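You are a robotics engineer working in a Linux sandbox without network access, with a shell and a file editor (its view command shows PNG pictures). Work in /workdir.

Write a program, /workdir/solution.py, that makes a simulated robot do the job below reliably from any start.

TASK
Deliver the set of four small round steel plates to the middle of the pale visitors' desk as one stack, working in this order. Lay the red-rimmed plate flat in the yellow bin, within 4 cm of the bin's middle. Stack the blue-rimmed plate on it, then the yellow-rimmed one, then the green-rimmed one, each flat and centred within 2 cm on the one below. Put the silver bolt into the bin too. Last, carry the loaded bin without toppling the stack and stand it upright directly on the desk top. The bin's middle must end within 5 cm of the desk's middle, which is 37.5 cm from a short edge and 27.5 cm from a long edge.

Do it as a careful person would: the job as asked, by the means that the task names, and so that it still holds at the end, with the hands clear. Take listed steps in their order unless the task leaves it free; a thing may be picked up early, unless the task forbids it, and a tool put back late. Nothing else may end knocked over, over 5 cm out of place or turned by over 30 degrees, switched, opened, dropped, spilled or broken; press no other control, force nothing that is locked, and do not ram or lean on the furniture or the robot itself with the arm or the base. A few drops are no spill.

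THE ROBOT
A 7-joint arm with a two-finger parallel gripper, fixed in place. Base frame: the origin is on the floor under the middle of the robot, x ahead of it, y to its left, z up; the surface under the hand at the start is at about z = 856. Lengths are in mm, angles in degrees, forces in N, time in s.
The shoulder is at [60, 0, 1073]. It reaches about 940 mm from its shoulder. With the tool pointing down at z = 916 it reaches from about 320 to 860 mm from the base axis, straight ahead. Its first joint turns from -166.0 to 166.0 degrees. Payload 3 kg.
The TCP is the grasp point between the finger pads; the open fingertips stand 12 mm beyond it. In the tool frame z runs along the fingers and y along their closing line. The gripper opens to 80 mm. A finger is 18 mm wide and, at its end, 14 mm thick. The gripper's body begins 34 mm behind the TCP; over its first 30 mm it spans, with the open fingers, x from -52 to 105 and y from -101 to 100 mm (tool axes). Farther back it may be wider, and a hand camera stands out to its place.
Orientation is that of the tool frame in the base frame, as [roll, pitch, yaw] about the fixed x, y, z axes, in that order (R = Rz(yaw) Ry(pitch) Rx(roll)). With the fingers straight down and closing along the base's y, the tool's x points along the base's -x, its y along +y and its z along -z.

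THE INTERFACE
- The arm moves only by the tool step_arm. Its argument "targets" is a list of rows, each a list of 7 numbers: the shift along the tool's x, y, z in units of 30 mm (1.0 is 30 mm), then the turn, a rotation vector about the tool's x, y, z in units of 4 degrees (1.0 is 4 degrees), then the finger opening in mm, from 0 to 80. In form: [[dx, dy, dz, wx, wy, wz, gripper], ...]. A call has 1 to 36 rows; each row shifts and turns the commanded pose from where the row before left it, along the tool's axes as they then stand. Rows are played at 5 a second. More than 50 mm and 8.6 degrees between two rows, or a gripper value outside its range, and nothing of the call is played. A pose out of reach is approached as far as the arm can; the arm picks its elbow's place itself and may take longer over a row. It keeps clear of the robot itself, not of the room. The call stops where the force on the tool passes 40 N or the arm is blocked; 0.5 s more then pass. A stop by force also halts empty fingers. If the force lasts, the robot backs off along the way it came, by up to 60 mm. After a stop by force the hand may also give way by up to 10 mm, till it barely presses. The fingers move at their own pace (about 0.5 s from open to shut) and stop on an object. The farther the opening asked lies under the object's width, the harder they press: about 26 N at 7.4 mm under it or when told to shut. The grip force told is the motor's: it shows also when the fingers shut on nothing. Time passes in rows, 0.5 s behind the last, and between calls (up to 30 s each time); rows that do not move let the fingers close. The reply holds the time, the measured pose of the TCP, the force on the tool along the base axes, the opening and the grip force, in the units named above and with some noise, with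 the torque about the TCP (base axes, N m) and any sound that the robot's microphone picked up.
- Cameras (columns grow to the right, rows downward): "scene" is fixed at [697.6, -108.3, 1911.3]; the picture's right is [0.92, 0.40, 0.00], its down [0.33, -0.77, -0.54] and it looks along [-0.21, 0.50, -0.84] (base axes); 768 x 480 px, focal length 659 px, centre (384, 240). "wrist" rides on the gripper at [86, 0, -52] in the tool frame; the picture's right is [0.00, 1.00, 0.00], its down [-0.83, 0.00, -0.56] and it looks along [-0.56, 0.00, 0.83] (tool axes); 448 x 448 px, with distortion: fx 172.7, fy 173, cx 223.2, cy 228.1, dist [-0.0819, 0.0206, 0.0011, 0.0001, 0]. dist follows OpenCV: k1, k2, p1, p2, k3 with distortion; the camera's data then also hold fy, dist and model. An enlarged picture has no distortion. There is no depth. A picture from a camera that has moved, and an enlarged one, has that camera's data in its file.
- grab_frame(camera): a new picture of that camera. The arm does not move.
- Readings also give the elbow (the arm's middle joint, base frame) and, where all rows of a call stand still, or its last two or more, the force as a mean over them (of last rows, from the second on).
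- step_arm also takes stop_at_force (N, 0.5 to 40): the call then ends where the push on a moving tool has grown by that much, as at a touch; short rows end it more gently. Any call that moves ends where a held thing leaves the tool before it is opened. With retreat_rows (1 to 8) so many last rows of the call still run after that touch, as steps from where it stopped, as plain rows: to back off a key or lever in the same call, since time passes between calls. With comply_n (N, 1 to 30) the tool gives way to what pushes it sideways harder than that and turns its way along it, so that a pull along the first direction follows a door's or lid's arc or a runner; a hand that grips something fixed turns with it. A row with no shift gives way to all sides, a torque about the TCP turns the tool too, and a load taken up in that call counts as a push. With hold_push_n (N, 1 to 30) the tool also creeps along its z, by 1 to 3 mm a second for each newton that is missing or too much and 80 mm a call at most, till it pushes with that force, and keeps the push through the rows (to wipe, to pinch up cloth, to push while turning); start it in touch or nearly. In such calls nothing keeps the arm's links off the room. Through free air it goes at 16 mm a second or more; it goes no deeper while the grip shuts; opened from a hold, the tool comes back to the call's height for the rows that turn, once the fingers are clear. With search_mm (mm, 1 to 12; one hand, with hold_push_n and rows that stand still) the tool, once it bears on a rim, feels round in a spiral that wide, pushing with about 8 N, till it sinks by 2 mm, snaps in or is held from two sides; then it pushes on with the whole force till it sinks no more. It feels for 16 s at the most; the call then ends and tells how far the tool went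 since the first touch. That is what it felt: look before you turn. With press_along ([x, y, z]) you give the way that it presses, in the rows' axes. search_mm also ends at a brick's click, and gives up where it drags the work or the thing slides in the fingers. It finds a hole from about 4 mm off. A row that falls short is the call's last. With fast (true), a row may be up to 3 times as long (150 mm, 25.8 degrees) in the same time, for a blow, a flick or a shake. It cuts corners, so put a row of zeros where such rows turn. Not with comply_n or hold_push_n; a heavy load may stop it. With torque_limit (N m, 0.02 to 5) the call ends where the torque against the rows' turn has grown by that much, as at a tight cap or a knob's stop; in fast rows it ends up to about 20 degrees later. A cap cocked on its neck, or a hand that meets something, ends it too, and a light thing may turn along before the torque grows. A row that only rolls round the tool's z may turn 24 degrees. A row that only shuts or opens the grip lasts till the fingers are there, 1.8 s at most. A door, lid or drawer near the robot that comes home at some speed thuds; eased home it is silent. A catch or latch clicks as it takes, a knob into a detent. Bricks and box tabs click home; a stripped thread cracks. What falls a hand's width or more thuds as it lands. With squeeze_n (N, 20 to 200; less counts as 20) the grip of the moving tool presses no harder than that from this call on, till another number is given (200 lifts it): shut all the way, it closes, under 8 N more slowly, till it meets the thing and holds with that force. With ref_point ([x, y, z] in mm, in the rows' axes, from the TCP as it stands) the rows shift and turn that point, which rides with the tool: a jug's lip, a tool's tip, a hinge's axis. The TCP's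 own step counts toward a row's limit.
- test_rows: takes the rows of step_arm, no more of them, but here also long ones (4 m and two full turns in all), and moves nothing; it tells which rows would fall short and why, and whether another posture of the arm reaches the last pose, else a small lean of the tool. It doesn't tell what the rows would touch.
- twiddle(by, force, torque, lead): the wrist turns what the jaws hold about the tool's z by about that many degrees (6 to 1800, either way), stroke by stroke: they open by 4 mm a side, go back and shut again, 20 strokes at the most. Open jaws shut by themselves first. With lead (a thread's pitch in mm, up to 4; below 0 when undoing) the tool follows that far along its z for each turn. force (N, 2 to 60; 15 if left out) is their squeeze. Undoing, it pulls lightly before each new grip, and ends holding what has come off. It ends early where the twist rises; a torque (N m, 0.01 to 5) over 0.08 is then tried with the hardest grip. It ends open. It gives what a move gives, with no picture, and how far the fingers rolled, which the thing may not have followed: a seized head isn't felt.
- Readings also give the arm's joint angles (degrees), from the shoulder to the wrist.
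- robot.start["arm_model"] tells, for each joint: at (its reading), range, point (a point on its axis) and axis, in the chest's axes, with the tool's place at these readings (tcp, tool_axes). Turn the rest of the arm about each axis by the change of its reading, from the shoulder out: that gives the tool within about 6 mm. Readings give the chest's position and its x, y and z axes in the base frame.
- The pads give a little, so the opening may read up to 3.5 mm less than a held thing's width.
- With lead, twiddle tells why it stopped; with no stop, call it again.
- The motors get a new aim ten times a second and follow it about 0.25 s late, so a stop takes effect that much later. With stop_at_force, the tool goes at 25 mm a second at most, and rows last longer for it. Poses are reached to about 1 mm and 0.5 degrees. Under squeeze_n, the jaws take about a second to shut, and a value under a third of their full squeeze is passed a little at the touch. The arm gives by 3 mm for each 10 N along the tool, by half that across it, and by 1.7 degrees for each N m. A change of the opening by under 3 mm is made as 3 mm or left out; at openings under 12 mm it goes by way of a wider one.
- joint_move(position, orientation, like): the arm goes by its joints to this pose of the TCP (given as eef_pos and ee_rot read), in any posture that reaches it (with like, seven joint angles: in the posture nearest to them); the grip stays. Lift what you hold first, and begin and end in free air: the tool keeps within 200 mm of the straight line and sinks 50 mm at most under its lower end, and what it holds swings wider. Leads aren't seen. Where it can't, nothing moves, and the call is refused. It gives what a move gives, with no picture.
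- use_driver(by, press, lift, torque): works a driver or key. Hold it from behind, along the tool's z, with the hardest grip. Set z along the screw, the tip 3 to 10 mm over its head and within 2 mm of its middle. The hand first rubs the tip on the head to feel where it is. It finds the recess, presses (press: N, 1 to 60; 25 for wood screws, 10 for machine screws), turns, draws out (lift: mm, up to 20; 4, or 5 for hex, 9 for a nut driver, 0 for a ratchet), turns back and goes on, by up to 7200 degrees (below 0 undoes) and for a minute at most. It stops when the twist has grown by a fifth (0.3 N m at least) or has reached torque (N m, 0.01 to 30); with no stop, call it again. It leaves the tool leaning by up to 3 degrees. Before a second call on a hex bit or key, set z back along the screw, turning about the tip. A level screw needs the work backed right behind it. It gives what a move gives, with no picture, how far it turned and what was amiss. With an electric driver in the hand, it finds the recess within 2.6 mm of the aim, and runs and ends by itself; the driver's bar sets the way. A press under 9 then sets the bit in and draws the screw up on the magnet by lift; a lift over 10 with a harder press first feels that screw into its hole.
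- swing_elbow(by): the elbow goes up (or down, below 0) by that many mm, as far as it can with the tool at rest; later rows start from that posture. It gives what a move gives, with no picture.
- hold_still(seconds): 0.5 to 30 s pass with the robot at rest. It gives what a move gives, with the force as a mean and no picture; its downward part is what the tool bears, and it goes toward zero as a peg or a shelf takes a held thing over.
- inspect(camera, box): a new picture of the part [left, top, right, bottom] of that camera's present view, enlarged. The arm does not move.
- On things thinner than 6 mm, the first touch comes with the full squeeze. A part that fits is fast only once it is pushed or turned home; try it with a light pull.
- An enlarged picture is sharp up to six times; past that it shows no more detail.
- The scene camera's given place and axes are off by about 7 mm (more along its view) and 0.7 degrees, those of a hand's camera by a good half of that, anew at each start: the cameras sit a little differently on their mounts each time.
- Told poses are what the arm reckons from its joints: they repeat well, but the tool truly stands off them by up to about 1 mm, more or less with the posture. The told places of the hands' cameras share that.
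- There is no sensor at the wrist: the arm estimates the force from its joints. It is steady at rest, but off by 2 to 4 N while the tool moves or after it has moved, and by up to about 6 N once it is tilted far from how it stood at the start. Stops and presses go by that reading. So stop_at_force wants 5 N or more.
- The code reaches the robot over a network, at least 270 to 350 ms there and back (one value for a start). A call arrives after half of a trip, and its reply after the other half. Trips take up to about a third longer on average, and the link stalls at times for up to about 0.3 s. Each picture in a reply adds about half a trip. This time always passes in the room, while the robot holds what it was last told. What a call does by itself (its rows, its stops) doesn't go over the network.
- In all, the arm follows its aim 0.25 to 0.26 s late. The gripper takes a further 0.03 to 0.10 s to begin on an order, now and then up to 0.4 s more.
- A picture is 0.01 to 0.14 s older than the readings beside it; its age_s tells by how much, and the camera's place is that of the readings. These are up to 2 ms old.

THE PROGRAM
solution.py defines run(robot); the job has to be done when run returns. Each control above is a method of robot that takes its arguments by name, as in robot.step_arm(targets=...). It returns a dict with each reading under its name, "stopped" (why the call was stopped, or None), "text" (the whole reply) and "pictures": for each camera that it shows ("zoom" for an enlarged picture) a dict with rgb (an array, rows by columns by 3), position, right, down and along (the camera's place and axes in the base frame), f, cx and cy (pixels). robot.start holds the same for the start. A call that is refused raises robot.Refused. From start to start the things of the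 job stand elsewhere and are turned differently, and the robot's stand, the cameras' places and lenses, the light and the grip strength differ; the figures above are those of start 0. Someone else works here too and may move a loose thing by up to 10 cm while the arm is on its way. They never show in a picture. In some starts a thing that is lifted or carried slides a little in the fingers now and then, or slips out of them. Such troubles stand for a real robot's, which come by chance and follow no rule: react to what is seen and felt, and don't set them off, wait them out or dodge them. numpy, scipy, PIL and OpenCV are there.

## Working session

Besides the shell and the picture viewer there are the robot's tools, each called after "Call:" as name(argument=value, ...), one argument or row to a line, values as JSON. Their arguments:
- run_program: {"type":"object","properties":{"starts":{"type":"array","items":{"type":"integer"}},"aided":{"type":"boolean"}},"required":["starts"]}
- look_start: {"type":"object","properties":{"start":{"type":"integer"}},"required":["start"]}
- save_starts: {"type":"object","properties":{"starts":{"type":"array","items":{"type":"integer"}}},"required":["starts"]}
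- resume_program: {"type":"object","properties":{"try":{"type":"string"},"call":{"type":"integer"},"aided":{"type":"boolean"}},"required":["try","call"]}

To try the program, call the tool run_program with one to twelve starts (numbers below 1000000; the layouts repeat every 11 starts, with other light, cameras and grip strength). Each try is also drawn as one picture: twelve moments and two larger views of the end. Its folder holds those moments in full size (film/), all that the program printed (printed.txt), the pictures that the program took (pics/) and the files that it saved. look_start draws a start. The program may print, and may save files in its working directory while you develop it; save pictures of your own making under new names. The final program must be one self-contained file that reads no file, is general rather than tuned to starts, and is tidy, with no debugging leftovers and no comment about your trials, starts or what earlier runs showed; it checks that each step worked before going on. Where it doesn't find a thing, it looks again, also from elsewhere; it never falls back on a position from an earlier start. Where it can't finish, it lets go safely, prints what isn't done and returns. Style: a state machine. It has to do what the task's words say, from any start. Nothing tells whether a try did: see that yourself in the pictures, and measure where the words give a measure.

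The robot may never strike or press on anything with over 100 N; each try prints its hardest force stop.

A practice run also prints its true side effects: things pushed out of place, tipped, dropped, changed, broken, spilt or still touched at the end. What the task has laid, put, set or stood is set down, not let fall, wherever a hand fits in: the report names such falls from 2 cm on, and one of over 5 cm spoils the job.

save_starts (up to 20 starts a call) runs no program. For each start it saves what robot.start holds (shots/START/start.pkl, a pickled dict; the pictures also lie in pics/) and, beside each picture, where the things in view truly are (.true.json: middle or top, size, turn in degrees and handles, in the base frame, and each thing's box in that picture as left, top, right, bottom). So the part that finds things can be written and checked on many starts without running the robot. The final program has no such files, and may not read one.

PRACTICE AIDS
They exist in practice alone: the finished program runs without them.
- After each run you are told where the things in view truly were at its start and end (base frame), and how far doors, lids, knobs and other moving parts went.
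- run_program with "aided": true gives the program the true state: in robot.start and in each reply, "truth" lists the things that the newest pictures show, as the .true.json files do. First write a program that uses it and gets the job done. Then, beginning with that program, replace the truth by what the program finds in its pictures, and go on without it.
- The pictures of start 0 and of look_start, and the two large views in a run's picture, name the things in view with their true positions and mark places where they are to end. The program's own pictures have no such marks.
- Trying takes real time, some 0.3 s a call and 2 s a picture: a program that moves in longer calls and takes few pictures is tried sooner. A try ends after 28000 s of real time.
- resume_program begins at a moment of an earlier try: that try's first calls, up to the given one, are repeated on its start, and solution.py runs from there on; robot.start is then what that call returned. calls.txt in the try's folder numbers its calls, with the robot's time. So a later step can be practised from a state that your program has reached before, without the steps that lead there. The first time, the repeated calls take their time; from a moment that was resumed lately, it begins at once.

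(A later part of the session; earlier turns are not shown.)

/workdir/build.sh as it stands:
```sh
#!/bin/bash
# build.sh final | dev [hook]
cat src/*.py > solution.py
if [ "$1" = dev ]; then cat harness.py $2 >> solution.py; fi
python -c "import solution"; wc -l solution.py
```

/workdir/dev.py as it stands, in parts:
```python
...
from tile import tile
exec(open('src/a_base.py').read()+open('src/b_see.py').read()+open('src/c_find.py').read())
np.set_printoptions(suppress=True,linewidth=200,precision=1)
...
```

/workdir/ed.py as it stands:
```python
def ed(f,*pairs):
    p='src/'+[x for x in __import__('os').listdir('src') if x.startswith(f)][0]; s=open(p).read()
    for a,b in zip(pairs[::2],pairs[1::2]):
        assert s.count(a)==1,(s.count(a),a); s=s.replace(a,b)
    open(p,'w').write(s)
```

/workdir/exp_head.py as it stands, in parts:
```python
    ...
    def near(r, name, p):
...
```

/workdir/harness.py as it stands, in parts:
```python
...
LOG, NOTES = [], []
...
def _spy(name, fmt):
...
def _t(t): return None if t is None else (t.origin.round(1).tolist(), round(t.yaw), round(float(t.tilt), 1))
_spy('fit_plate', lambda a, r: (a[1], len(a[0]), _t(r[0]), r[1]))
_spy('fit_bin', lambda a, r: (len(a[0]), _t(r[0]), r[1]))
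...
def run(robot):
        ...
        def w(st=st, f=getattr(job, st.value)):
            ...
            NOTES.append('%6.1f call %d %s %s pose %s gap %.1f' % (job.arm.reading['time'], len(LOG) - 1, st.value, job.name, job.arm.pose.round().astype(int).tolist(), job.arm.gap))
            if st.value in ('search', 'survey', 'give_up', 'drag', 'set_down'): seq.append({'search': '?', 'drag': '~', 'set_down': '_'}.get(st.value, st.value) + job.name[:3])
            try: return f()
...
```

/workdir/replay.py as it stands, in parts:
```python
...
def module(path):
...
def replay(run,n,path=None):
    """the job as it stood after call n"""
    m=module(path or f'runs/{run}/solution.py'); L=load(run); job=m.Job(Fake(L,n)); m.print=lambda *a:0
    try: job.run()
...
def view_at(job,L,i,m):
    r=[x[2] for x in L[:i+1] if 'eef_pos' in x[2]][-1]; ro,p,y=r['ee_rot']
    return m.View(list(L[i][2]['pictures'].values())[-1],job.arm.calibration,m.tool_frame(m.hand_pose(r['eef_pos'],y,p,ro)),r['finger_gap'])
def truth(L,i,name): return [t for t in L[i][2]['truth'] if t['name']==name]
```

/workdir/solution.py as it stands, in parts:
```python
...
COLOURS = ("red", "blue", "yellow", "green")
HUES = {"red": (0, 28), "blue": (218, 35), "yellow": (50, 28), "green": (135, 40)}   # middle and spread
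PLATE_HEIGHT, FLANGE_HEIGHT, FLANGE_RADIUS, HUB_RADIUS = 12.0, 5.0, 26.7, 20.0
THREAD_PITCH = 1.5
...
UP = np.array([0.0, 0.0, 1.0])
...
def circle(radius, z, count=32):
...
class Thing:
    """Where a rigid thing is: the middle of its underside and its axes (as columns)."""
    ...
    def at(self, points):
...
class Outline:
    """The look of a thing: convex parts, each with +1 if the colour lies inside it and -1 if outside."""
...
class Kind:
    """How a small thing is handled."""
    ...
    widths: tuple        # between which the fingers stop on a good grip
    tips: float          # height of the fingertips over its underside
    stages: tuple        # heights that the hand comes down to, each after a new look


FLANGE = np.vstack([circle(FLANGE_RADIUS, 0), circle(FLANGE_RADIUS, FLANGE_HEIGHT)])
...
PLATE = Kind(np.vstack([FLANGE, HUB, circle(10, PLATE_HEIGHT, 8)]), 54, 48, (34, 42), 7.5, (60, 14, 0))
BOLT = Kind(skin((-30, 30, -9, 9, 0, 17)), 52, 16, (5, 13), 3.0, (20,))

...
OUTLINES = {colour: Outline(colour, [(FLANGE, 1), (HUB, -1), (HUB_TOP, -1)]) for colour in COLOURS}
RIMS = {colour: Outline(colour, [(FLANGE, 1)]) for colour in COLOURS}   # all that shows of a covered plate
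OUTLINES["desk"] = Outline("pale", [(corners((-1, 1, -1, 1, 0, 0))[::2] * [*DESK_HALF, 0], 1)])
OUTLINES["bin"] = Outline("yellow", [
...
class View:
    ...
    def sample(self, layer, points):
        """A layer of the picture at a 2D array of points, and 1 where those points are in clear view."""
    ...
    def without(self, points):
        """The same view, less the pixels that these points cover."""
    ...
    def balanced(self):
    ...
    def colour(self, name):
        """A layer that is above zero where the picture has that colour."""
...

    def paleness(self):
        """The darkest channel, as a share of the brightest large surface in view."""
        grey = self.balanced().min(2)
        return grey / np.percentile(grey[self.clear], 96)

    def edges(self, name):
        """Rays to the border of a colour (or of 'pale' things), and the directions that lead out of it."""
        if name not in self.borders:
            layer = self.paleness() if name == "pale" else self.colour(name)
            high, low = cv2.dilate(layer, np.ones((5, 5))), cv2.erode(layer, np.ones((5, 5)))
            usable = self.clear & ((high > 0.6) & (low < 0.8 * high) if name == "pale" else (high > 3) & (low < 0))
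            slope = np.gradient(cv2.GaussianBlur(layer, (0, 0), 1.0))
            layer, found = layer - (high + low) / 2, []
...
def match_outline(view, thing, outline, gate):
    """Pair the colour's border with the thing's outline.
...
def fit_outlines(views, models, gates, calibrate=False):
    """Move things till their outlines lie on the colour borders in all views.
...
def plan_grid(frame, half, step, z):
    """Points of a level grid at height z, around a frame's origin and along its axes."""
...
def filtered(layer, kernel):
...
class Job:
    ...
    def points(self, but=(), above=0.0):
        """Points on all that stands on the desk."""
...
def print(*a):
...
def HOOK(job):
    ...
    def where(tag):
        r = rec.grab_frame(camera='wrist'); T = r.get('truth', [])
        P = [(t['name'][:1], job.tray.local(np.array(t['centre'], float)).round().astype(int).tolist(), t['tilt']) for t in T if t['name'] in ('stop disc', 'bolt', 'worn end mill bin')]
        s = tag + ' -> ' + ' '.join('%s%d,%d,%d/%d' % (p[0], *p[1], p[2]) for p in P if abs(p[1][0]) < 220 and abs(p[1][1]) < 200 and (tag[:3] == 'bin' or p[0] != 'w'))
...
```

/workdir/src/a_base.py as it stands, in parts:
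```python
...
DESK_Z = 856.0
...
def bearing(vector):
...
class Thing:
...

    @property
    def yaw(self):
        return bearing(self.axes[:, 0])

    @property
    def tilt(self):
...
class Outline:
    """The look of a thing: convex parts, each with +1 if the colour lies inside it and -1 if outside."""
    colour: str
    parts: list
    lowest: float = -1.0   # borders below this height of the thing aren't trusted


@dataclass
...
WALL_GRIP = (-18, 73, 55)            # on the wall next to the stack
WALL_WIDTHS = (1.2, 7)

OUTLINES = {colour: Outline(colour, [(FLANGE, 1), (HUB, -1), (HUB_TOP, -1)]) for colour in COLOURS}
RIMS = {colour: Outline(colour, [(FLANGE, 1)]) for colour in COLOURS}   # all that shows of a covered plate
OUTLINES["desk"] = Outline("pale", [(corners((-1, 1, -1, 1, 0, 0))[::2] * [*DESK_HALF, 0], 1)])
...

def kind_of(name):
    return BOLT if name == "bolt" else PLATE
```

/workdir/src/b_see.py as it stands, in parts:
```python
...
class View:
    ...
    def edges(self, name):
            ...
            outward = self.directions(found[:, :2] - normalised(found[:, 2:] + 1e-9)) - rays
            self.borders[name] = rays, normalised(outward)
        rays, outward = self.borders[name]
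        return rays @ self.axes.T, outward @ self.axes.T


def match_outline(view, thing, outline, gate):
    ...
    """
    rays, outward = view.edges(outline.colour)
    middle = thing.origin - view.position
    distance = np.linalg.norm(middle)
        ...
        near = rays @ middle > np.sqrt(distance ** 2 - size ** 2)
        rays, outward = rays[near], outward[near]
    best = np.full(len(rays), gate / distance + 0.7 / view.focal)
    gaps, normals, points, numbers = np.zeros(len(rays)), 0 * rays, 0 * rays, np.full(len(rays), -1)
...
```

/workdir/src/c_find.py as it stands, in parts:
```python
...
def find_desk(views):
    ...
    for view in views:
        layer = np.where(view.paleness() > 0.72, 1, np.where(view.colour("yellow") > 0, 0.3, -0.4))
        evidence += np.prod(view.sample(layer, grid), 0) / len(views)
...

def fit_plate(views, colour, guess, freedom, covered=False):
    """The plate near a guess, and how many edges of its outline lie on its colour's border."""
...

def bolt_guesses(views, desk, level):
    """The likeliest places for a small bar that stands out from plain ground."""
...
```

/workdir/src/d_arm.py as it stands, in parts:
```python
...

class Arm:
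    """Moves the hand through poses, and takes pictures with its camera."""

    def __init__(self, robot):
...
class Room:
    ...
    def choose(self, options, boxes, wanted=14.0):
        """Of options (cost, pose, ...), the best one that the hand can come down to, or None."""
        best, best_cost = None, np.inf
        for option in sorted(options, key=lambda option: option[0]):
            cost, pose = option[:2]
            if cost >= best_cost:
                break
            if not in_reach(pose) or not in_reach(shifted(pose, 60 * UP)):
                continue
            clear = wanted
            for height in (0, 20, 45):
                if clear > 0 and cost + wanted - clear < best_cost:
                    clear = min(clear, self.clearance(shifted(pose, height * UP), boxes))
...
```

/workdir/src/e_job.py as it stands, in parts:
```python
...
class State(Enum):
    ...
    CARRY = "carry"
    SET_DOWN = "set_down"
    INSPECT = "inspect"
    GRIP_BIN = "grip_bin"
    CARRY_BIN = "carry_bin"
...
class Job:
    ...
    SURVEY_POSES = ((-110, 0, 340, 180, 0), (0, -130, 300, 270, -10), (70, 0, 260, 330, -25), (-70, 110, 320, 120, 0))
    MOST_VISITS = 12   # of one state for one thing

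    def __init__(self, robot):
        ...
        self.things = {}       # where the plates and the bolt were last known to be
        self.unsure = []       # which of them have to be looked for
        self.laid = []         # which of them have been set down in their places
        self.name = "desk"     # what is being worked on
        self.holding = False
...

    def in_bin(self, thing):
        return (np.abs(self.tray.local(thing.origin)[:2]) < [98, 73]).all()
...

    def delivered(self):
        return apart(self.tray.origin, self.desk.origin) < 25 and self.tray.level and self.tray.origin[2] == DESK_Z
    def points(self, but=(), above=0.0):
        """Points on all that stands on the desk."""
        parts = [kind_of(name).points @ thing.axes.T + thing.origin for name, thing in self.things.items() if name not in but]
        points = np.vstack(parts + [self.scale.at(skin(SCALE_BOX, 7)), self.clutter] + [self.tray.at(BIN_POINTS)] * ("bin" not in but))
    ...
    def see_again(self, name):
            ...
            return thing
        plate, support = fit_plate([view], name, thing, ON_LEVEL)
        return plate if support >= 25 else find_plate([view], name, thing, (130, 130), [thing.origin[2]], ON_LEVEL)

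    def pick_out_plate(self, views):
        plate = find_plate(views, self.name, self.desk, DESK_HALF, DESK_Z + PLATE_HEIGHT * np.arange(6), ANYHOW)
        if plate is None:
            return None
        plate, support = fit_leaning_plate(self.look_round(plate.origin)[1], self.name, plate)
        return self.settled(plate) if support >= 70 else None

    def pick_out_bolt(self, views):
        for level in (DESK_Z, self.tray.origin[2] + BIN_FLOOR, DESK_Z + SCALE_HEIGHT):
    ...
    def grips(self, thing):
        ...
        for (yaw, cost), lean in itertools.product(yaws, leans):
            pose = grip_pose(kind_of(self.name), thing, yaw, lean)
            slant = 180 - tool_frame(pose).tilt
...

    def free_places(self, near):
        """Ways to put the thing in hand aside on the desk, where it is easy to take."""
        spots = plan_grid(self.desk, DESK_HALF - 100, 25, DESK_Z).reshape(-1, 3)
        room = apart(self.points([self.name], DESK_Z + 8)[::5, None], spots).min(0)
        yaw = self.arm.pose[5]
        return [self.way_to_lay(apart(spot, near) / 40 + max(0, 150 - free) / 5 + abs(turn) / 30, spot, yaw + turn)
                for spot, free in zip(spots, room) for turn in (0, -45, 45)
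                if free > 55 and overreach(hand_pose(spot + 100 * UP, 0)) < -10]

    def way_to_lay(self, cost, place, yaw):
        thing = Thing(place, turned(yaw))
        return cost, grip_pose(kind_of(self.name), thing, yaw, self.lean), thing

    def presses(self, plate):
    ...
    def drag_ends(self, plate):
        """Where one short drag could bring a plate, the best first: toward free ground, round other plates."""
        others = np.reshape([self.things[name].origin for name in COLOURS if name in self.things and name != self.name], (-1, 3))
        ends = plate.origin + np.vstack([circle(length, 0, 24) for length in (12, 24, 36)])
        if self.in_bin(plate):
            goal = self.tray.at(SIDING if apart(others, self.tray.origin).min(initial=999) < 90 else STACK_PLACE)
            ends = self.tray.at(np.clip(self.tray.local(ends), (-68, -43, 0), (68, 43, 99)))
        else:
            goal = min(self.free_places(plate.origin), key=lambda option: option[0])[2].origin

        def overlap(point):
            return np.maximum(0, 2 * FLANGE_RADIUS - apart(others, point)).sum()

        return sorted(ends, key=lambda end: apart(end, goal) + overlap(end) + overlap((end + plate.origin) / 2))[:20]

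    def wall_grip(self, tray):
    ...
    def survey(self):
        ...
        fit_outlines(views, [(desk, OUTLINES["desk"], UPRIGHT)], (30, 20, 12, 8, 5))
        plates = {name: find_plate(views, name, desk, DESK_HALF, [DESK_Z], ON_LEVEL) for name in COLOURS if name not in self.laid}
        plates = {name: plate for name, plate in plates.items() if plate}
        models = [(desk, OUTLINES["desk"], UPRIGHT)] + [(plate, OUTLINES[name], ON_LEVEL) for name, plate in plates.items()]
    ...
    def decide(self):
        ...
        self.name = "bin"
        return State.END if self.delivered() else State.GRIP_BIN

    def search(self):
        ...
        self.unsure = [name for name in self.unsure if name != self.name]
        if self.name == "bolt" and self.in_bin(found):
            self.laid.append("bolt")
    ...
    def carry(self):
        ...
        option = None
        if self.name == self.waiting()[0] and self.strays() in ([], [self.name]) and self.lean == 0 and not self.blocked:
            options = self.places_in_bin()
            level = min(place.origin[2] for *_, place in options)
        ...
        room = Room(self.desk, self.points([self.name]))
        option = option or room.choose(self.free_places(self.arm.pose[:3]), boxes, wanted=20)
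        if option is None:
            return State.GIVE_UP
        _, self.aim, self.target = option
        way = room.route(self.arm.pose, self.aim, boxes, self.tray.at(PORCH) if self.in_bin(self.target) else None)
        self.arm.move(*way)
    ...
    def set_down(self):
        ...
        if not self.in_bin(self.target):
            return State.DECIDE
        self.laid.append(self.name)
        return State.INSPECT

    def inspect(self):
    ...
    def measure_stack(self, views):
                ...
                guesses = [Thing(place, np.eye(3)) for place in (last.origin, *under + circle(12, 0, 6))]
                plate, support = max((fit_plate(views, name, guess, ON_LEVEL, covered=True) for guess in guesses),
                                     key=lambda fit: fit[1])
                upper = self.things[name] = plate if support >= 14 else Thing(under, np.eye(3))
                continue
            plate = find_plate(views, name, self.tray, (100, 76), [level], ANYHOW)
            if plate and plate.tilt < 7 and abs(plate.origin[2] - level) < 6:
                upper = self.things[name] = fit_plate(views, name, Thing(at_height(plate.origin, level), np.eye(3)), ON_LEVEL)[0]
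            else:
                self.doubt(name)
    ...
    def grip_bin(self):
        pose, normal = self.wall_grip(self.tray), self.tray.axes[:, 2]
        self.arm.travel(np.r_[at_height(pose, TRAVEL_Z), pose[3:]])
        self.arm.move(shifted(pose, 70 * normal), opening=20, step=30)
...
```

```bash
cd /workdir; cat > /tmp/e2.py <<'EOF'
from ed import ed
ed('a', '''    tips: float          # height of the fingertips over its underside
    stages: tuple        # heights that the hand comes down to, each after a new look
''', '''    tips: float          # height of the fingertips over its underside
    stages: tuple        # heights that the hand comes down to, each after a new look
''',
'''BOLT = Kind(''', '''OVERTURNED = Kind(PLATE.points * [1, 1, -1] + PLATE_HEIGHT * UP, 66, 62, (47, 56), 3.0, (60, 18, 0))
BOLT = Kind(''',
'''OUTLINES["desk"] =''', '''BACK = Outline("bright", [(OVERTURNED.points[:len(FLANGE)], -1)])        # an overturned plate shows bare steel
OUTLINES["desk"] =''')
ed('b', '''    def paleness(self):
        """The darkest channel, as a share of the brightest large surface in view."""
        grey = self.balanced().min(2)
        return grey / np.percentile(grey[self.clear], 96)

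    def edges(self, name):
        """Rays to the border of a colour (or of 'pale' things), and the directions that lead out of it."""
        if name not in self.borders:
            layer = self.paleness() if name == "pale" else self.colour(name)
            high, low = cv2.dilate(layer, np.ones((5, 5))), cv2.erode(layer, np.ones((5, 5)))
            usable = self.clear & ((high > 0.6) & (low < 0.8 * high) if name == "pale" else (high > 3) & (low < 0))
''', '''    def tone(self, name):
        """How 'pale' (in its darkest channel) or 'bright' (in any) the picture is, as a share of the utmost."""
        grey = self.balanced().min(2) if name == "pale" else self.balanced().max(2)
        return grey / np.percentile(grey[self.clear], 96)

    def edges(self, name):
        """Rays to the border of a colour or a tone, and the directions that lead out of it."""
        if name not in self.borders:
            layer = self.colour(name) if name in HUES else self.tone(name)
            high, low = cv2.dilate(layer, np.ones((5, 5))), cv2.erode(layer, np.ones((5, 5)))
            steep = (high > 3) & (low < 0) if name in HUES else (high > TONES[name]) & (low < 0.8 * high)
            usable = self.clear & steep
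''')
ed('a', '''PLATE_HEIGHT, FLANGE_HEIGHT''', '''TONES = {"pale": 0.6, "bright": 0.25}                                                # least on the light side of a border
PLATE_HEIGHT, FLANGE_HEIGHT''')
s=open('src/c_find.py').read().replace('view.paleness()','view.tone("pale")')
a=s.index('def fit_plate('); b=s.index('def bolt_guesses')
s=s[:a]+'''def fit_plate(views, outline, guess, freedom):
    """The plate near a guess, and how many edges of its outline lie on a border in the pictures."""
    plate = replace(guess)
    fit_outlines(views, [(plate, outline, ON_LEVEL)], (9, 6, 4))
    fit_outlines(views, [(plate, outline, freedom)], (5, 4, 3, 2, 2, 1.5, 1.5))
    return plate, sum(len(set(match_outline(view, plate, outline, 1.0)[3])) for view in views)


def best_fit(views, outline, guesses, freedom):
    return max((fit_plate(views, outline, guess, freedom) for guess in guesses), key=lambda fit: fit[1], default=(None, 0))


def fit_leaning_plate(views, outline, guesses):
    """The best fit near some guesses of a plate that may lean steeply, to any side."""
    leans = Rotation.from_rotvec(circle(50, 0, 8), degrees=True).as_matrix()
    plate, support = best_fit(views, outline, guesses + [replace(guess, axes=axes) for guess in guesses for axes in leans], ANYHOW)
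    return fit_plate(views, outline, plate, ANYHOW) if plate else (None, 0)


def plate_guesses(views, outline, frame, half, levels):
    """The likeliest places in an area and on some levels for a coloured ring round a hub, or for a dark disc."""
    if outline is BACK:
        kernel = ring_kernel(6, 25, 2) - 0.7 * ring_kernel(30, 38, 2)
        masks = [(view.tone("bright") < 0.7) & (np.max([view.colour(name) for name in COLOURS], 0) < 5) for view in views]
    else:
        kernel = ring_kernel(20, 28, 2) - ring_kernel(0, 14, 2) - 0.3 * ring_kernel(36, 44, 2)
        masks = [view.colour(outline.colour) > 0 for view in views]
    grids = np.array([plan_grid(frame, half, 2, level + 7) for level in levels])
    scores = np.zeros(grids.shape[:3], np.float32)
    for view, mask in zip(views, masks):
        for score, grid in zip(scores, grids):
            score += np.maximum(filtered(np.prod(view.sample(mask, grid), 0), kernel), -0.1)
    return [Thing(place - 7 * UP, np.eye(3)) for place in best_places(scores, grids, 0.12, 3)]


def find_plate(views, outline, frame, half, level, freedom):
    """A plate that lies about flat on a level, or None."""
    plate, support = best_fit(views, outline, plate_guesses(views, outline, frame, half, [level]), freedom)
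    return plate if support >= 25 + 5 * len(views) else None


'''+s[b:]
open('src/c_find.py','w').write(s)
EOF
PYTHONPATH=. python /tmp/e2.py; ./build.sh final
cat > t13.py <<'EOF'
from replay import *
import time
m=module('solution.py')
cases=[('019_start16',31,'red'),('019_start21',306,'green'),('018_start21',317,'yellow'),('018_start22',333,'yellow'),('019_start22',144,'yellow'),('018_start15',31,'red'),('019_start15',572,'green'),('019_start15',173,'yellow'),('019_start15',993,'green'),('019_start15',1021,'yellow')]
for run,c,name in cases:
    m0,job,L=replay(run,20)
    idx=[i for i in range(c,c+20) if 'pictures' in L[i][2] and L[i][0].split(':')[1].startswith('search')]
    W=[view_at(job,L,i,m) for i in idx if 'wrist' in L[i][2]['pictures']][:3]
    Z=[view_at(job,L,i,m) for i in idx if 'zoom' in L[i][2]['pictures']][:3]
    T=truth(L,idx[0],'stop disc'); print(run,name,[(t['centre'],t['tilt']) for t in T if t['tilt']>5])
    others=[m.PLATE.points+np.array(t['centre'])-[0,0,6] for t in T if t['tilt']<5]
    for o in (m.OUTLINES[name],m.BACK):
        t0=time.time()
        V=W if o is not m.BACK or not others else [v.without(np.vstack(others)) for v in W]
        G=m.plate_guesses(V,o,job.desk,m.DESK_HALF,m.DESK_Z+12*np.arange(6))
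        out=[]
        for g in G:
            p,s=m.fit_leaning_plate(V,o,[g]); p2,s2=m.fit_leaning_plate(Z,o,[p]); out.append('%s/%d s%d z%d/%d'%(p.at([0,0,6]).round().astype(int),p.tilt,s,s2,p2.tilt))
        print('   ',o.colour,out,round(time.time()-t0,1))
EOF
python t13.py
```

```text
1314 solution.py
019_start16 red [([624.0, 249.0, 884.0], 180)]
    red ['[281 688 868]/13 s25 z0/13', '[293 663 880]/11 s21 z0/11', '[301 647 888]/8 s27 z0/8'] 1.9
    bright ['[624 251 883]/1 s86 z85/3', '[788 397 918]/68 s37 z0/68', '[755 524 876]/68 s45 z0/68'] 1.9
019_start21 green [([610.0, 304.0, 884.0], 180)]
    green [] 0.3
    bright ['[609 304 884]/49 s42 z53/10', '[751 584 895]/47 s44 z0/47', '[804 488 894]/48 s36 z0/48'] 1.6
018_start21 yellow [([464.0, 301.0, 862.0], 180)]
    yellow ['[608 388 880]/36 s56 z53/38', '[584 397 883]/43 s54 z48/33', '[566 275 891]/55 s31 z35/85'] 2.8
    bright ['[738 195 875]/58 s39 z0/58', '[464 301 861]/2 s98 z12/50', '[706 664 880]/13 s37 z0/13'] 1.8
018_start22 yellow [([455.0, 434.0, 873.0], 136)]
    yellow ['[457 438 885]/12 s76 z41/43', '[489 404 880]/24 s47 z27/32', '[526 525 880]/31 s49 z50/28'] 2.2
    bright ['[332 378 918]/58 s21 z0/58', '[648 371 936]/26 s21 z0/26', '[457 435 875]/48 s85 z57/48'] 1.7
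019_start22 yellow [([641.0, 325.0, 903.0], 54)]
    yellow ['[641 325 902]/52 s81 z60/51', '[674 354 876]/43 s59 z46/51', '[698 370 878]/34 s55 z48/40'] 2.4
    bright ['[785 618 891]/46 s46 z0/46', '[811 517 920]/75 s29 z0/75', '[818 555 891]/47 s40 z0/47'] 1.5
018_start15 red [([581.0, 228.0, 899.0], 65)]
    red ['[580 226 899]/60 s105 z116/64', '[600 240 901]/68 s40 z119/64', '[582 236 881]/66 s38 z51/68'] 2.4
    bright ['[790 409 908]/20 s35 z0/20', '[396  44 864]/25 s24 z0/25', '[237 562 863]/25 s36 z0/25'] 1.4
019_start15 green [([642.0, 245.0, 898.0], 35)]
    green ['[641 244 899]/33 s86 z76/34', '[674 270 901]/38 s25 z24/7', '[650 258 870]/65 s42 z48/58'] 2.0
    bright ['[643 246 898]/45 s47 z54/45', '[819 383 918]/14 s24 z0/14', '[775 519 899]/45 s32 z0/45'] 1.6
019_start15 yellow [([605.0, 262.0, 893.0], 22)]
    yellow ['[604 262 893]/25 s116 z119/21', '[635 297 895]/33 s66 z56/33', '[651 278 878]/36 s62 z51/43'] 2.7
    bright ['[600 261 887]/36 s55 z54/32', '[825 445 877]/44 s41 z0/44', '[751 552 893]/10 s39 z0/10'] 1.9
019_start15 green [([473.0, 508.0, 883.0], 50), ([461.0, 518.0, 883.0], 50)]
    green ['[460 516 885]/49 s53 z72/48', '[467 504 883]/110 s36 z71/48', '[467 479 882]/71 s19 z36/83'] 2.2
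    bright ['[277 385 906]/53 s28 z0/53', '[678 384 889]/53 s39 z0/53', '[524 707 848]/46 s51 z0/46'] 1.6
019_start15 yellow [([473.0, 508.0, 883.0], 50), ([461.0, 518.0, 883.0], 50)]
    yellow ['[466 510 886]/20 s99 z88/31', '[497 482 884]/36 s80 z74/35', '[460 378 912]/90 s46 z0/90'] 2.6
    bright ['[681 384 884]/58 s28 z0/58', '[259 386 911]/55 s27 z0/55', '[526 706 847]/44 s57 z0/44'] 1.6
```

```bash
cd /workdir; cat > /tmp/e3.py <<'EOF'
from ed import ed
ed('a', '''    lowest: float = -1.0   # borders below this height of the thing aren't trusted
''', '''    lowest: float = -1.0   # borders below this height of the thing aren't trusted
    weight: float = 1.0    # of an edge that is borne out, where there are few
''',
'''BACK = Outline("bright", [(OVERTURNED.points[:len(FLANGE)], -1)])        # an overturned plate shows bare steel
''', '''BACK = Outline("bright", [(OVERTURNED.points[:len(FLANGE)], -1)], weight=1.6)   # an overturned plate is bare steel
''',
'''

def kind_of(name):
    return BOLT if name == "bolt" else PLATE
''', '',
'''WALL_WIDTHS = (1.2, 7)
''', '''WALL_WIDTHS = (1.2, 7)
# To right an overturned plate: the hand's lean and the height of the flange's middle, before and after each stroke.
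STROKES = (((-10, 9.5), (34, 20.3)), ((-27, 20.3), (55, 22.5)))
''')
ed('b', '''        """Rays to the border of a colour or a tone, and the directions that lead out of it."""
''', '''        """Rays to the border of a colour or a tone, the directions out of it, and whether a second colour is near."""
''',
'''            self.borders[name] = rays, normalised(outward)
        rays, outward = self.borders[name]
        return rays @ self.axes.T, outward @ self.axes.T
''', '''            others = np.max([self.colour(other) for other in ("red", "blue", "green") if other != name], 0)
            mixed = cv2.dilate(others, np.ones((7, 7)))[tuple(found[:, 1::-1].astype(int).T)] > 8
            self.borders[name] = rays, normalised(outward), mixed
        rays, outward, mixed = self.borders[name]
        return rays @ self.axes.T, outward @ self.axes.T, mixed
''',
'''    rays, outward = view.edges(outline.colour)
''', '''    rays, outward, mixed = view.edges(outline.colour)
''',
'''        rays, outward = rays[near], outward[near]
''', '''        rays, outward, mixed = rays[near], outward[near], mixed[near]
''',
'''> 0.75)
''', '''> 0.75) & ~(mixed & (sign < 0))
''')
ed('a', '''each with +1 if the colour lies inside it and -1 if outside."""''', '''each with +1 if it has the colour, -1 if it is steel with the colour round it."""''')
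ed('c', '''    return plate, sum(len(set(''', '''    return plate, outline.weight * sum(len(set(''',
'''    return max((fit_plate(views, outline, guess, freedom) for guess in guesses), key=lambda fit: fit[1], default=(None, 0))
''', '''    fits = [fit_plate(views, outline, guess, freedom) for guess in guesses]
    return max(fits, key=lambda fit: fit[1] * (1 - fit[0].tilt / 300), default=(None, 0))
''')
ed('d', '''        """Of options (cost, pose, ...), the best one that the hand can come down to, or None."""
''', '''        """Of options (cost, pose or poses, ...), the best one that the hand can come down to, or None."""
''',
'''            cost, pose = option[:2]
''', '''            cost, poses = option[0], np.reshape(option[1], (-1, 6))
''',
'''            if not in_reach(pose) or not in_reach(shifted(pose, 60 * UP)):
''', '''            if not all(in_reach(pose) and in_reach(shifted(pose, 60 * UP)) for pose in poses):
''',
'''            for height in (0, 20, 45):
''', '''            for height, pose in itertools.product((0, 20, 45), poses):
''',
'''

class Arm:''', '''

def stroke_pose(place, lean, height):
    """The hand leaning round the middle of a flange that is so high over a place."""
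    pose = hand_pose(place.at(height * UP), place.yaw, lean)
    return shifted(pose, -6 * tool_frame(pose).axes[:, 2])


class Arm:''')
s=open('src/e_job.py').read()
s=s.replace('kind_of(self.name)','self.kind').replace('kind_of(name)','self.kinds[name]')
open('src/e_job.py','w').write(s)
ed('e', '''    SET_DOWN = "set_down"
''', '''    SET_DOWN = "set_down"
    TURN_OVER = "turn_over"
''',
'MOST_VISITS = 12', 'MOST_VISITS = 16',
'''        self.unsure = [] ''', '''        self.kinds = dict.fromkeys(COLOURS, PLATE) | {"bolt": BOLT}
        self.unsure = [] ''',
'''        self.name = "desk" ''', '''        self.fallen = set()    # what has slipped from the hand; it is taken up again wherever it lies
        self.name = "desk" ''',
'''    def in_bin(self, thing):''', '''    @property
    def kind(self):
        return self.kinds[self.name]

    def in_bin(self, thing):''',
'''        parts = [self.kinds[name].points @ thing.axes.T + thing.origin for''', '''        parts = [thing.at(self.kinds[name].points) for''',
'''        plate, support = fit_plate([view], name, thing, ON_LEVEL)
        return plate if support >= 25 else find_plate([view], name, thing, (130, 130), [thing.origin[2]], ON_LEVEL)
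''', '''        outline = BACK if self.kinds[name] is OVERTURNED else OUTLINES[name]
        plate, support = fit_plate([view], outline, thing, ON_LEVEL)
        return plate if support >= 25 else find_plate([view], outline, thing, (130, 130), thing.origin[2], ON_LEVEL)
''',
'''        plate = find_plate(views, self.name, self.desk, DESK_HALF, DESK_Z + PLATE_HEIGHT * np.arange(6), ANYHOW)
        if plate is None:
            return None
        plate, support = fit_leaning_plate(self.look_round(plate.origin)[1], self.name, plate)
        return self.settled(plate) if support >= 70 else None
''', '''        """The plate by its colour or, if that doesn't show, a steel disc that is none of the other plates."""
        others = self.points([self.name, "bin"], DESK_Z + SCALE_HEIGHT + 1)
        for kind, outline in ((PLATE, OUTLINES[self.name]), (OVERTURNED, BACK)):
            guesses = plate_guesses(views, outline, self.desk, DESK_HALF - 20, DESK_Z + PLATE_HEIGHT * np.arange(6))
            plate, support = fit_leaning_plate(views, outline, guesses if kind is PLATE else guesses[:1])
            if support >= 40:
                plate, support = fit_leaning_plate(self.look_round(plate.origin)[1], outline, [plate])
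            if support >= 70:
                self.kinds[self.name] = kind
                return self.settled(plate)
        return None
'''.replace('''        others = self.points([self.name, "bin"], DESK_Z + SCALE_HEIGHT + 1)
''',''),
'''    def free_places(self, near):
        """Ways to put the thing in hand aside on the desk, where it is easy to take."""
        spots = plan_grid(self.desk, DESK_HALF - 100, 25, DESK_Z).reshape(-1, 3)
        room = apart(self.points([self.name], DESK_Z + 8)[::5, None], spots).min(0)
        yaw = self.arm.pose[5]
        return [self.way_to_lay(apart(spot, near) / 40 + max(0, 150 - free) / 5 + abs(turn) / 30, spot, yaw + turn)
                for spot, free in zip(spots, room) for turn in (0, -45, 45)
                if free > 55 and overreach(hand_pose(spot + 100 * UP, 0)) < -10]

    def way_to_lay(self, cost, place, yaw):
        thing = Thing(place, turned(yaw))
        return cost, grip_pose(self.kind, thing, yaw, self.lean), thing
''', '''    def free_spots(self, near):
        """Spots on the desk where a thing is easy to take, as (cost, spot)."""
        spots = plan_grid(self.desk, DESK_HALF - 100, 25, DESK_Z).reshape(-1, 3)
        room = apart(self.points([self.name], DESK_Z + 8)[::5, None], spots).min(0)
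        return [(apart(spot, near) / 40 + max(0, 150 - free) / 5, spot) for spot, free in zip(spots, room)
                if free > 55 and overreach(hand_pose(spot + 100 * UP, 0)) < -10]

    def places_aside(self):
        """Ways to put the held thing on the desk, as (cost, poses, place); an overturned plate needs room for the strokes."""
        spots, yaw = self.free_spots(self.arm.pose[:3]), self.arm.pose[5]
        if self.kind is not OVERTURNED:
            return [self.way_to_lay(cost + abs(turn) / 30, spot, yaw + turn) for cost, spot in spots for turn in (0, -45, 45)]
        ways = [self.way_to_lay(cost + abs(turn) / 10, spot, bearing(spot - SHOULDER) + 260 + turn)
                for cost, spot in spots for turn in range(-60, 61, 30)]
        return [(cost, [stroke_pose(place, *end) for end in STROKES[-1]], place) for cost, _, place in ways]

    def way_to_lay(self, cost, place, yaw):
        thing = Thing(place, turned(yaw))
        return cost, grip_pose(self.kind, thing, yaw, self.lean), thing
''',
'''            goal = min(self.free_places(plate.origin), key=lambda option: option[0])[2].origin
''', '''            goal = min(self.free_spots(plate.origin), key=lambda spot: spot[0])[1]
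''',
'''        plates = {name: find_plate(views, name, desk, DESK_HALF, [DESK_Z], ON_LEVEL) for name in COLOURS if name not in self.laid}
''', '''        plates = {name: find_plate(views, OUTLINES[name], desk, DESK_HALF, DESK_Z, ON_LEVEL)
                  for name in COLOURS if name not in self.laid}
''',
'''        return State.END if self.delivered() else State.GRIP_BIN''', '''        return State.END if self.delivered() and "bin" not in self.fallen else State.GRIP_BIN''',
'''        if self.name == "bolt" and self.in_bin(found):''', '''        if self.name == "bolt" and self.in_bin(found) and "bolt" not in self.fallen:''',
'''        kind, thing = self.kind, self.things[self.name]
''', '''        kind, thing = self.kind, self.things[self.name]
        self.fallen.discard(self.name)
''',
'''        if self.name == self.waiting()[0] and self.strays() in ([], [self.name]) and self.lean == 0 and not self.blocked:
''', '''        due = self.name == self.waiting()[0] and self.strays() in ([], [self.name])
        if due and kind is not OVERTURNED and self.lean == 0 and not self.blocked:
''',
'''room.choose(self.free_places(self.arm.pose[:3]), boxes, wanted=20)''', '''room.choose(self.places_aside(), boxes, wanted=20)''',
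'''        _, self.aim, self.target = option
''', '''        self.target = option[2]
        self.aim = grip_pose(kind, self.target, self.target.yaw, self.lean)
''',
'''            return State.DECIDE
        self.laid.append(self.name)
        return State.INSPECT
''', '''            return State.TURN_OVER if self.kind is OVERTURNED else State.DECIDE
        self.laid.append(self.name)
        return State.INSPECT

    def turn_over(self):
        """Roll an overturned plate back in two strokes; between them it rests on its rim and its hub."""
        for start, end in STROKES:
            start, end = stroke_pose(self.target, *start), stroke_pose(self.target, *end)
            self.arm.move(shifted(start, 6 * UP))
            self.arm.feel_to(start, slack=3)
            self.arm.set_fingers(0)
            self.check_grip(OVERTURNED.widths)
            self.arm.move(shifted(start, 10 * UP), shifted(end, 10 * UP), turn=6)
            self.arm.feel_to(shifted(end, -UP), slack=8)
            self.arm.set_fingers(OVERTURNED.release)
        return State.SEARCH
''',
'''                plate, support = max((fit_plate(views, name, guess, ON_LEVEL, covered=True) for guess in guesses),
                                     key=lambda fit: fit[1])
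''', '''                plate, support = best_fit(views, RIMS[name], guesses, ON_LEVEL)
''',
'''find_plate(views, name, self.tray, (100, 76), [level], ANYHOW)''', '''find_plate(views, OUTLINES[name], self.tray, (100, 76), level, ANYHOW)''',
'''                upper = self.things[name] = fit_plate(views, name, Thing(at_height(plate.origin, level), np.eye(3)), ON_LEVEL)[0]
''', '''                flat = Thing(at_height(plate.origin, level), np.eye(3))
                upper = self.things[name] = fit_plate(views, OUTLINES[name], flat, ON_LEVEL)[0]
''',
'''        pose, normal = self.wall_grip(self.tray), self.tray.axes[:, 2]
''', '''        self.fallen.discard("bin")
        pose, normal = self.wall_grip(self.tray), self.tray.axes[:, 2]
''',
'''np.eye(3))
        self.let_go()
''', '''np.eye(3))
        if self.holding:
            self.fallen.add(self.name)
        self.let_go()
''')
s=open('harness.py').read().replace("(a[1], len(a[0])","(a[1].colour, len(a[0])").replace("'set_down'):","'set_down', 'turn_over'):").replace("_spy('fit_plate'","_spy('fit_leaning_plate', lambda a, r: (a[1].colour, len(a[0]), _t(r[0]), r[1]))\n_spy('best_fit'")
open('harness.py','w').write(s)
s=open('hook_drop.py').read().replace("kind_of(name)","job.kinds[name]"); open('hook_drop.py','w').write(s)
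EOF
PYTHONPATH=. python /tmp/e3.py; ./build.sh final; python t13.py
```

```text
1362 solution.py
019_start16 red [([624.0, 249.0, 884.0], 180)]
    red ['[281 688 868]/13 s25 z0/13', '[293 663 880]/11 s21 z0/11', '[301 647 888]/8 s27 z0/8'] 1.9
    bright ['[624 251 883]/1 s137 z126/0', '[799 411 895]/44 s65 z0/44', '[755 524 876]/68 s72 z0/68'] 2.0
019_start21 green [([610.0, 304.0, 884.0], 180)]
    green [] 0.3
    bright ['[608 302 887]/4 s64 z80/11', '[749 593 883]/10 s60 z0/10', '[795 488 890]/5 s54 z0/5'] 1.9
018_start21 yellow [([464.0, 301.0, 862.0], 180)]
    yellow ['[609 391 888]/29 s18 z18/7', '[584 391 894]/33 s29 z19/6', '[566 275 891]/55 s31 z21/87'] 2.6
    bright ['[738 195 875]/58 s62 z0/58', '[464 301 861]/2 s156 z19/50', '[706 664 880]/13 s59 z0/13'] 1.8
018_start22 yellow [([455.0, 434.0, 873.0], 136)]
    yellow ['[457 438 885]/12 s76 z40/33', '[489 404 880]/24 s47 z27/32', '[537 517 876]/26 s18 z21/69'] 2.7
    bright ['[342 393 944]/55 s36 z0/55', '[648 371 936]/26 s33 z0/26', '[457 435 875]/48 s136 z91/48'] 2.1
019_start22 yellow [([641.0, 325.0, 903.0], 54)]
    yellow ['[641 325 902]/52 s81 z60/51', '[661 361 875]/66 s34 z24/54', '[694 365 894]/29 s21 z11/20'] 2.7
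    bright ['[757 608 906]/15 s65 z0/15', '[811 517 920]/75 s46 z0/75', '[811 550 892]/4 s64 z0/4'] 1.9
018_start15 red [([581.0, 228.0, 899.0], 65)]
    red ['[580 226 899]/60 s105 z116/64', '[600 240 901]/68 s40 z119/64', '[589 256 897]/49 s33 z52/69'] 2.6
    bright ['[790 409 908]/20 s56 z0/20', '[396  44 864]/25 s38 z0/25', '[237 562 863]/25 s57 z0/25'] 1.7
019_start15 green [([642.0, 245.0, 898.0], 35)]
    green ['[641 244 899]/33 s86 z75/34', '[682 257 914]/7 s22 z21/11', '[650 258 870]/65 s42 z48/58'] 2.5
    bright ['[644 249 890]/10 s64 z94/29', '[819 383 918]/14 s38 z0/14', '[768 527 895]/8 s44 z0/8'] 2.1
019_start15 yellow [([605.0, 262.0, 893.0], 22)]
    yellow ['[604 262 893]/25 s116 z119/21', '[634 296 895]/34 s41 z44/44', '[648 276 892]/41 s29 z38/45'] 2.9
    bright ['[600 261 887]/36 s88 z88/32', '[806 448 886]/21 s70 z0/21', '[751 552 893]/10 s62 z0/10'] 2.1
019_start15 green [([473.0, 508.0, 883.0], 50), ([461.0, 518.0, 883.0], 50)]
    green ['[460 516 885]/49 s53 z72/48', '[481 491 883]/48 s30 z49/62', '[467 479 882]/71 s19 z33/32'] 2.3
    bright ['[277 385 906]/53 s44 z0/53', '[678 384 889]/53 s62 z0/53', '[524 707 848]/46 s81 z0/46'] 1.8
019_start15 yellow [([473.0, 508.0, 883.0], 50), ([461.0, 518.0, 883.0], 50)]
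    yellow ['[469 508 892]/21 s83 z80/31', '[498 483 887]/47 s50 z31/24', '[460 359 887]/7 s34 z0/7'] 2.7
    bright ['[681 384 884]/58 s44 z0/58', '[259 386 911]/55 s43 z0/55', '[526 706 847]/44 s91 z0/44'] 1.8
```

```bash
cd /workdir; cat > /tmp/e4.py <<'EOF'
from ed import ed
s=open('src/e_job.py').read()
a=s.index('        for kind, outline in ((PLATE, OUTLINES[self.name])'); b=s.index('    def pick_out_bolt')
s=s[:a]+'''        others = np.reshape([self.things[name].origin for name in COLOURS if name in self.things and name != self.name], (-1, 3))
        for kind, outline in ((PLATE, OUTLINES[self.name]), (OVERTURNED, BACK)):
            guesses = plate_guesses(views, outline, self.desk, DESK_HALF - 20, DESK_Z + PLATE_HEIGHT * np.arange(6))
            for plate, support in sorted((fit_leaning_plate(views, outline, guess) for guess in guesses), key=lambda fit: -fit[1]):
                if support < 40 or kind is OVERTURNED and apart(others, plate.origin).min(initial=99) < 25:
                    continue
                plate, support = fit_leaning_plate(self.look_round(plate.origin)[1], outline, plate)
                if support >= 70:
                    self.kinds[self.name] = kind
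                    return self.settled(plate)
        return None

'''+s[b:]
open('src/e_job.py','w').write(s)
ed('e','''        others = np.reshape([self.things[name].origin for name in COLOURS if name in self.things and name != self.name], (-1, 3))
        for kind''','''        others = self.other_plates()
        for kind''',
'''        others = np.reshape([self.things[name].origin for name in COLOURS if name in self.things and name != self.name], (-1, 3))
''','''        others = self.other_plates()
''',
'''    def delivered(self):''','''    def other_plates(self):
        return np.reshape([thing.origin for name, thing in self.things.items() if name not in (self.name, "bolt")], (-1, 3))

    def delivered(self):''')
s=open('src/c_find.py').read()
a=s.index('def fit_leaning_plate'); b=s.index('def plate_guesses')
s=s[:a]+'''def fit_leaning_plate(views, outline, guess):
    """The same for a plate that may lean steeply, to any side."""
    leans = [guess.axes, *Rotation.from_rotvec(circle(50, 0, 8), degrees=True).as_matrix()]
    plate, _ = best_fit(views, outline, [replace(guess, axes=axes) for axes in leans], ANYHOW)
    return fit_plate(views, outline, plate, ANYHOW)


'''+s[b:]
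open('src/c_find.py','w').write(s)
EOF
PYTHONPATH=. python /tmp/e4.py
cat > hook_resume.py <<'EOF'

def HOOK(job):
    """start afresh, but with the stack as it truly is and the given plate lost"""
    rec = job.arm.robot
    rec.start['pictures'] = {**rec.grab_frame(camera='wrist')['pictures'], **rec.grab_frame(camera='scene')['pictures']}
    survey = job.survey
    def first():
        job.survey = survey; survey()
        T = rec.grab_frame(camera='scene')['truth'] + sum((r.get('truth', []) for _, _, r in LOG), [])
        P = {round(t['centre'][2]): np.array(t['centre'], float) for t in T if t['name'] == 'stop disc' and t['tilt'] < 3 and job.in_bin(Thing(np.array(t['centre'], float), np.eye(3)))}
        for name, z in zip(COLOURS, sorted(P)):
            job.things[name] = Thing(at_height(P[z], job.tray.origin[2] + 4 + 12 * len(job.laid)), np.eye(3)); job.laid.append(name)
        job.name = job.waiting()[0]; job.unsure = [n for n in job.unsure if n not in job.laid]
        job.things[job.name] = Thing(job.tray.at([-70, 15, 0]), np.eye(3))
        return State.SEARCH
    job.survey = first
EOF
./build.sh dev hook_resume.py
```

```text
1428 solution.py
```

Call:
resume_program(
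  try="019_start16",
  call=31,
  aided=true,
)

```text
start 16: the program ran to its end; ended at 214 s after 79 calls; force stops 0; side effects: stop disc tipped; picture: runs/020_start16/film.png
truly, at the start (base frame, mm): stop disc middle [404.0, 520.0, 862.0], turned -50.0 degrees; mill bin top [669.0, 269.0, 879.0], turned -45.0 degrees; stop disc middle [427.0, 340.0, 862.0], turned -24.0 degrees; stop disc middle [470.0, 196.0, 862.0], turned 34.0 degrees; stop disc middle [447.0, 30.0, 862.0], turned 128.0 degrees; bolt middle [561.0, 545.0, 865.0], turned -177.0 degrees; worn end mill bin middle [669.0, 269.0, 910.0], turned -45.0 degrees; visitor counter top [501.0, 413.0, 856.0], turned -64.0 degrees
truly, at the end (base frame, mm): stop disc middle [642.0, 265.0, 884.0], turned -19.0 degrees; mill bin top [671.0, 271.0, 878.0], turned -44.0 degrees; stop disc middle [427.0, 340.0, 862.0], turned -24.0 degrees; stop disc middle [470.0, 196.0, 862.0], turned 34.0 degrees; stop disc middle [447.0, 30.0, 862.0], turned 128.0 degrees; bolt middle [561.0, 545.0, 865.0], turned -177.0 degrees; worn end mill bin middle [671.0, 271.0, 909.0], turned -44.0 degrees; bench scale middle [656.0, 256.0, 865.0], turned -45.0 degrees; bench scale tare button middle [634.0, 156.0, 875.0], slid to -0.0 (shut 0.0, open 2.0)
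truly, parts that move: bench scale tare button slides from 0 (shut) to 2 (open) mm: 0.2 at the start, -0 to 0.2 on the way, -0 at the end
Not done: the red-rimmed plate isn't stacked; the blue-rimmed plate isn't stacked; the yellow-rimmed plate isn't stacked; the green-rimmed plate isn't stacked; the bolt isn't in the bin; the bin doesn't stand at the desk's middle
213 s ?red ~red ?red give_upred
```

```bash
cd /workdir; grep -v "best_fit\|fit_bin" runs/020_start16/notes.txt | cut -c1-120 | tail -42
```

```text
  58.5 call 2 find_desk desk pose [626, 249, 1056, 180, 0, 135] gap 12.0
  58.5 call 2 survey desk pose [626, 249, 1056, 180, 0, 135] gap 12.0
    bolt_guesses [[563.0, 547.0, 856.0], [546.0, 625.0, 856.0], [531.0, 542.0, 856.0], [593.0, 548.0, 856.0]]
    fit_bolt ([561.6, 545.8, 856.0], 6, 0.0)
  85.2 call 14 search red pose [540, 521, 1056, 180, 0, 228] gap 80.1
    fit_leaning_plate ('red', 3, ([284.4, 677.0, 867.4], 0, 9.2), 30.0)
    fit_leaning_plate ('red', 3, ([304.2, 637.0, 885.1], 0, 10.3), 30.0)
    fit_leaning_plate ('red', 3, ([264.5, 657.1, 852.5], -8, 88.0), 13.0)
    fit_leaning_plate ('bright', 3, ([624.0, 251.4, 877.3], -4, 0.7), 140.8)
    fit_leaning_plate ('bright', 3, ([772.6, 390.2, 921.1], -7, 62.2), 59.2)
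    fit_leaning_plate ('bright', 3, ([489.3, 215.9, 848.0], -35, 60.2), 51.2)
    fit_leaning_plate ('bright', 3, ([624.1, 251.3, 877.8], -4, 0.9), 129.6)
 118.4 call 32 inspect red pose [658, 242, 1056, 180, 0, 344] gap 80.1
 130.8 call 38 decide red pose [621, 244, 1056, 180, 0, 227] gap 80.1
 130.8 call 38 approach red pose [621, 244, 1056, 180, 0, 227] gap 80.1
 130.8 call 38 drag red pose [621, 244, 1056, 180, 0, 227] gap 80.1
 147.7 call 43 search red pose [639, 267, 928, 180, 0, 136] gap 0.0
    fit_leaning_plate ('red', 3, ([288.5, 687.2, 862.4], -1, 24.7), 23.0)
    fit_leaning_plate ('red', 3, ([299.0, 666.7, 871.6], -1, 23.9), 21.0)
    fit_leaning_plate ('red', 3, ([324.3, 612.6, 898.7], 1, 12.8), 32.0)
    fit_leaning_plate ('bright', 3, ([642.4, 267.1, 877.4], 2, 1.9), 144.0)
    fit_leaning_plate ('bright', 3, ([474.3, 199.1, 850.4], 0, 8.8), 121.60000000000001)
    fit_leaning_plate ('bright', 3, ([784.7, 178.8, 933.3], 25, 69.8), 59.2)
    fit_leaning_plate ('bright', 3, ([642.4, 267.1, 878.3], 2, 4.0), 131.20000000000002)
 179.5 call 62 inspect red pose [676, 257, 1055, 180, 0, 345] gap 80.1
 191.8 call 68 decide red pose [620, 242, 1056, 180, 0, 227] gap 80.1
 191.8 call 68 approach red pose [620, 242, 1056, 180, 0, 227] gap 80.1
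 201.1 call 74 grip red pose [638, 270, 912, 180, 0, 136] gap 66.1
 205.4 call 76 carry red pose [638, 270, 894, 180, 0, 136] gap 49.8
 205.4 call 76 give_up red pose [638, 270, 894, 180, 0, 136] gap 49.8
```

```bash
cd /workdir; python - <<'EOF'
from ed import ed
ed('a','(((-10, 9.5), (34, 20.3)), ((-27, 20.3), (55, 22.5)))','(((10, 9.5), (-34, 20.3)), ((27, 20.3), (-55, 22.5)))')
EOF
cat >> hook_resume.py <<'EOF'
    turn = job.turn_over
    def watched():
        sf = job.arm.set_fingers
        def spy(o):
            sf(o); r = rec.grab_frame(camera='scene')
            NOTES.append('   fingers %s gap %.1f pose %s joints %s %s' % (o, job.arm.gap, job.arm.pose.round(1).tolist(), job.arm.reading['joint angles'], [(t['centre'], t['tilt']) for t in r['truth'] if t['name'] == 'stop disc' and apart(np.array(t['centre']), job.arm.pose[:3]) < 60]))
        job.arm.set_fingers = spy
        try: return turn()
        finally: job.arm.set_fingers = sf
    job.turn_over = watched
EOF
./build.sh dev hook_resume.py
```

```text
1438 solution.py
```

Call:
resume_program(
  try="019_start16",
  call=31,
  aided=true,
)

```text
start 16: the program ran to its end; ended at 933 s after 463 calls; force stops 0; side effects: stop disc tipped; picture: runs/021_start16/film.png
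truly, at the start (base frame, mm): stop disc middle [404.0, 520.0, 862.0], turned -50.0 degrees; mill bin top [669.0, 269.0, 879.0], turned -45.0 degrees; stop disc middle [427.0, 340.0, 862.0], turned -24.0 degrees; stop disc middle [470.0, 196.0, 862.0], turned 34.0 degrees; stop disc middle [447.0, 30.0, 862.0], turned 128.0 degrees; bolt middle [561.0, 545.0, 865.0], turned -177.0 degrees; worn end mill bin middle [669.0, 269.0, 910.0], turned -45.0 degrees; visitor counter top [501.0, 413.0, 856.0], turned -64.0 degrees
truly, at the end (base frame, mm): stop disc middle [530.0, 422.0, 862.0], turned 177.0 degrees; mill bin top [671.0, 271.0, 878.0], turned -44.0 degrees; stop disc middle [427.0, 340.0, 862.0], turned -24.0 degrees; stop disc middle [470.0, 196.0, 862.0], turned 34.0 degrees; stop disc middle [447.0, 30.0, 862.0], turned 128.0 degrees; bolt middle [561.0, 545.0, 865.0], turned -177.0 degrees; worn end mill bin middle [671.0, 271.0, 909.0], turned -44.0 degrees; visitor counter top [501.0, 413.0, 856.0], turned -64.0 degrees; bench scale middle [656.0, 256.0, 865.0], turned -45.0 degrees; leaflet box middle [540.0, 674.0, 886.0], turned -64.0 degrees; bench scale tare button middle [634.0, 156.0, 875.0], slid to -0.0 (shut 0.0, open 2.0)
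truly, parts that move: bench scale tare button slides from 0 (shut) to 2 (open) mm: -0 at the start, -0 to -0 on the way, -0 at the end
approach (red): it isn't where it was
approach (red): it isn't where it was
approach (red): it isn't where it was
approach (red): it isn't where it was
approach (red): it isn't where it was
approach (red): it isn't where it was
approach (red): it isn't where it was
approach (red): it isn't where it was
approach (red): it isn't where it was
approach (red): it isn't where it was
approach (red): it isn't where it was
approach (red): it isn't where it was
approach (red): it isn't where it was
approach (red): it isn't where it was
Not done: the red-rimmed plate isn't stacked; the blue-rimmed plate isn't stacked; the yellow-rimmed plate isn't stacked; the green-rimmed plate isn't stacked; the bolt isn't in the bin; the bin doesn't stand at the desk's middle
933 s ?red ~red ?red _red turn_overred ?red ?red ?red ?red ?red ?red ?red ?red ?red ?red ?red ?red ?red ?red give_upred
```

```bash
cd /workdir; grep -A7 "turn_over" runs/021_start16/notes.txt | cut -c1-220 | head -40
```

```text
 219.6 call 79 turn_over red pose [496, 439, 871, 180, 0, 336] gap 61.6
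   fingers 0 gap 49.8 pose [496.5, 438.6, 871.1, 180.0, 10.0, 334.9] joints [23.8, 30.6, 20.8, 108.8, -1.7, 46.1, -111.3] [([491.0, 440.0, 862.0], 180)]
   fingers 62 gap 61.9 pose [492.6, 441.5, 884.3, 179.8, -34.0, 335.4] joints [51.3, 25.7, 0.0, 114.9, -52.0, 43.6, -63.8] [([498.0, 437.0, 862.0], 180)]
   fingers 0 gap 48.7 pose [498.0, 437.6, 882.0, 180.0, 27.1, 335.3] joints [15.0, 35.5, 27.4, 101.7, 10.2, 58.6, -122.1] [([498.0, 437.0, 862.0], 180)]
   fingers 62 gap 61.9 pose [491.0, 442.0, 884.6, 180.1, -55.1, 335.1] joints [61.7, 29.2, -4.9, 113.6, -70.5, 56.7, -45.4] [([530.0, 422.0, 862.0], 180)]
 244.6 call 95 search red pose [491, 442, 885, 180, -55, 335] gap 61.9
    best_fit ('red', 3, ([280.7, 652.9, 883.9], 0, 5.5), 13.0)
    fit_leaning_plate ('red', 3, ([280.2, 653.5, 883.4], 0, 5.1), 14.0)
```

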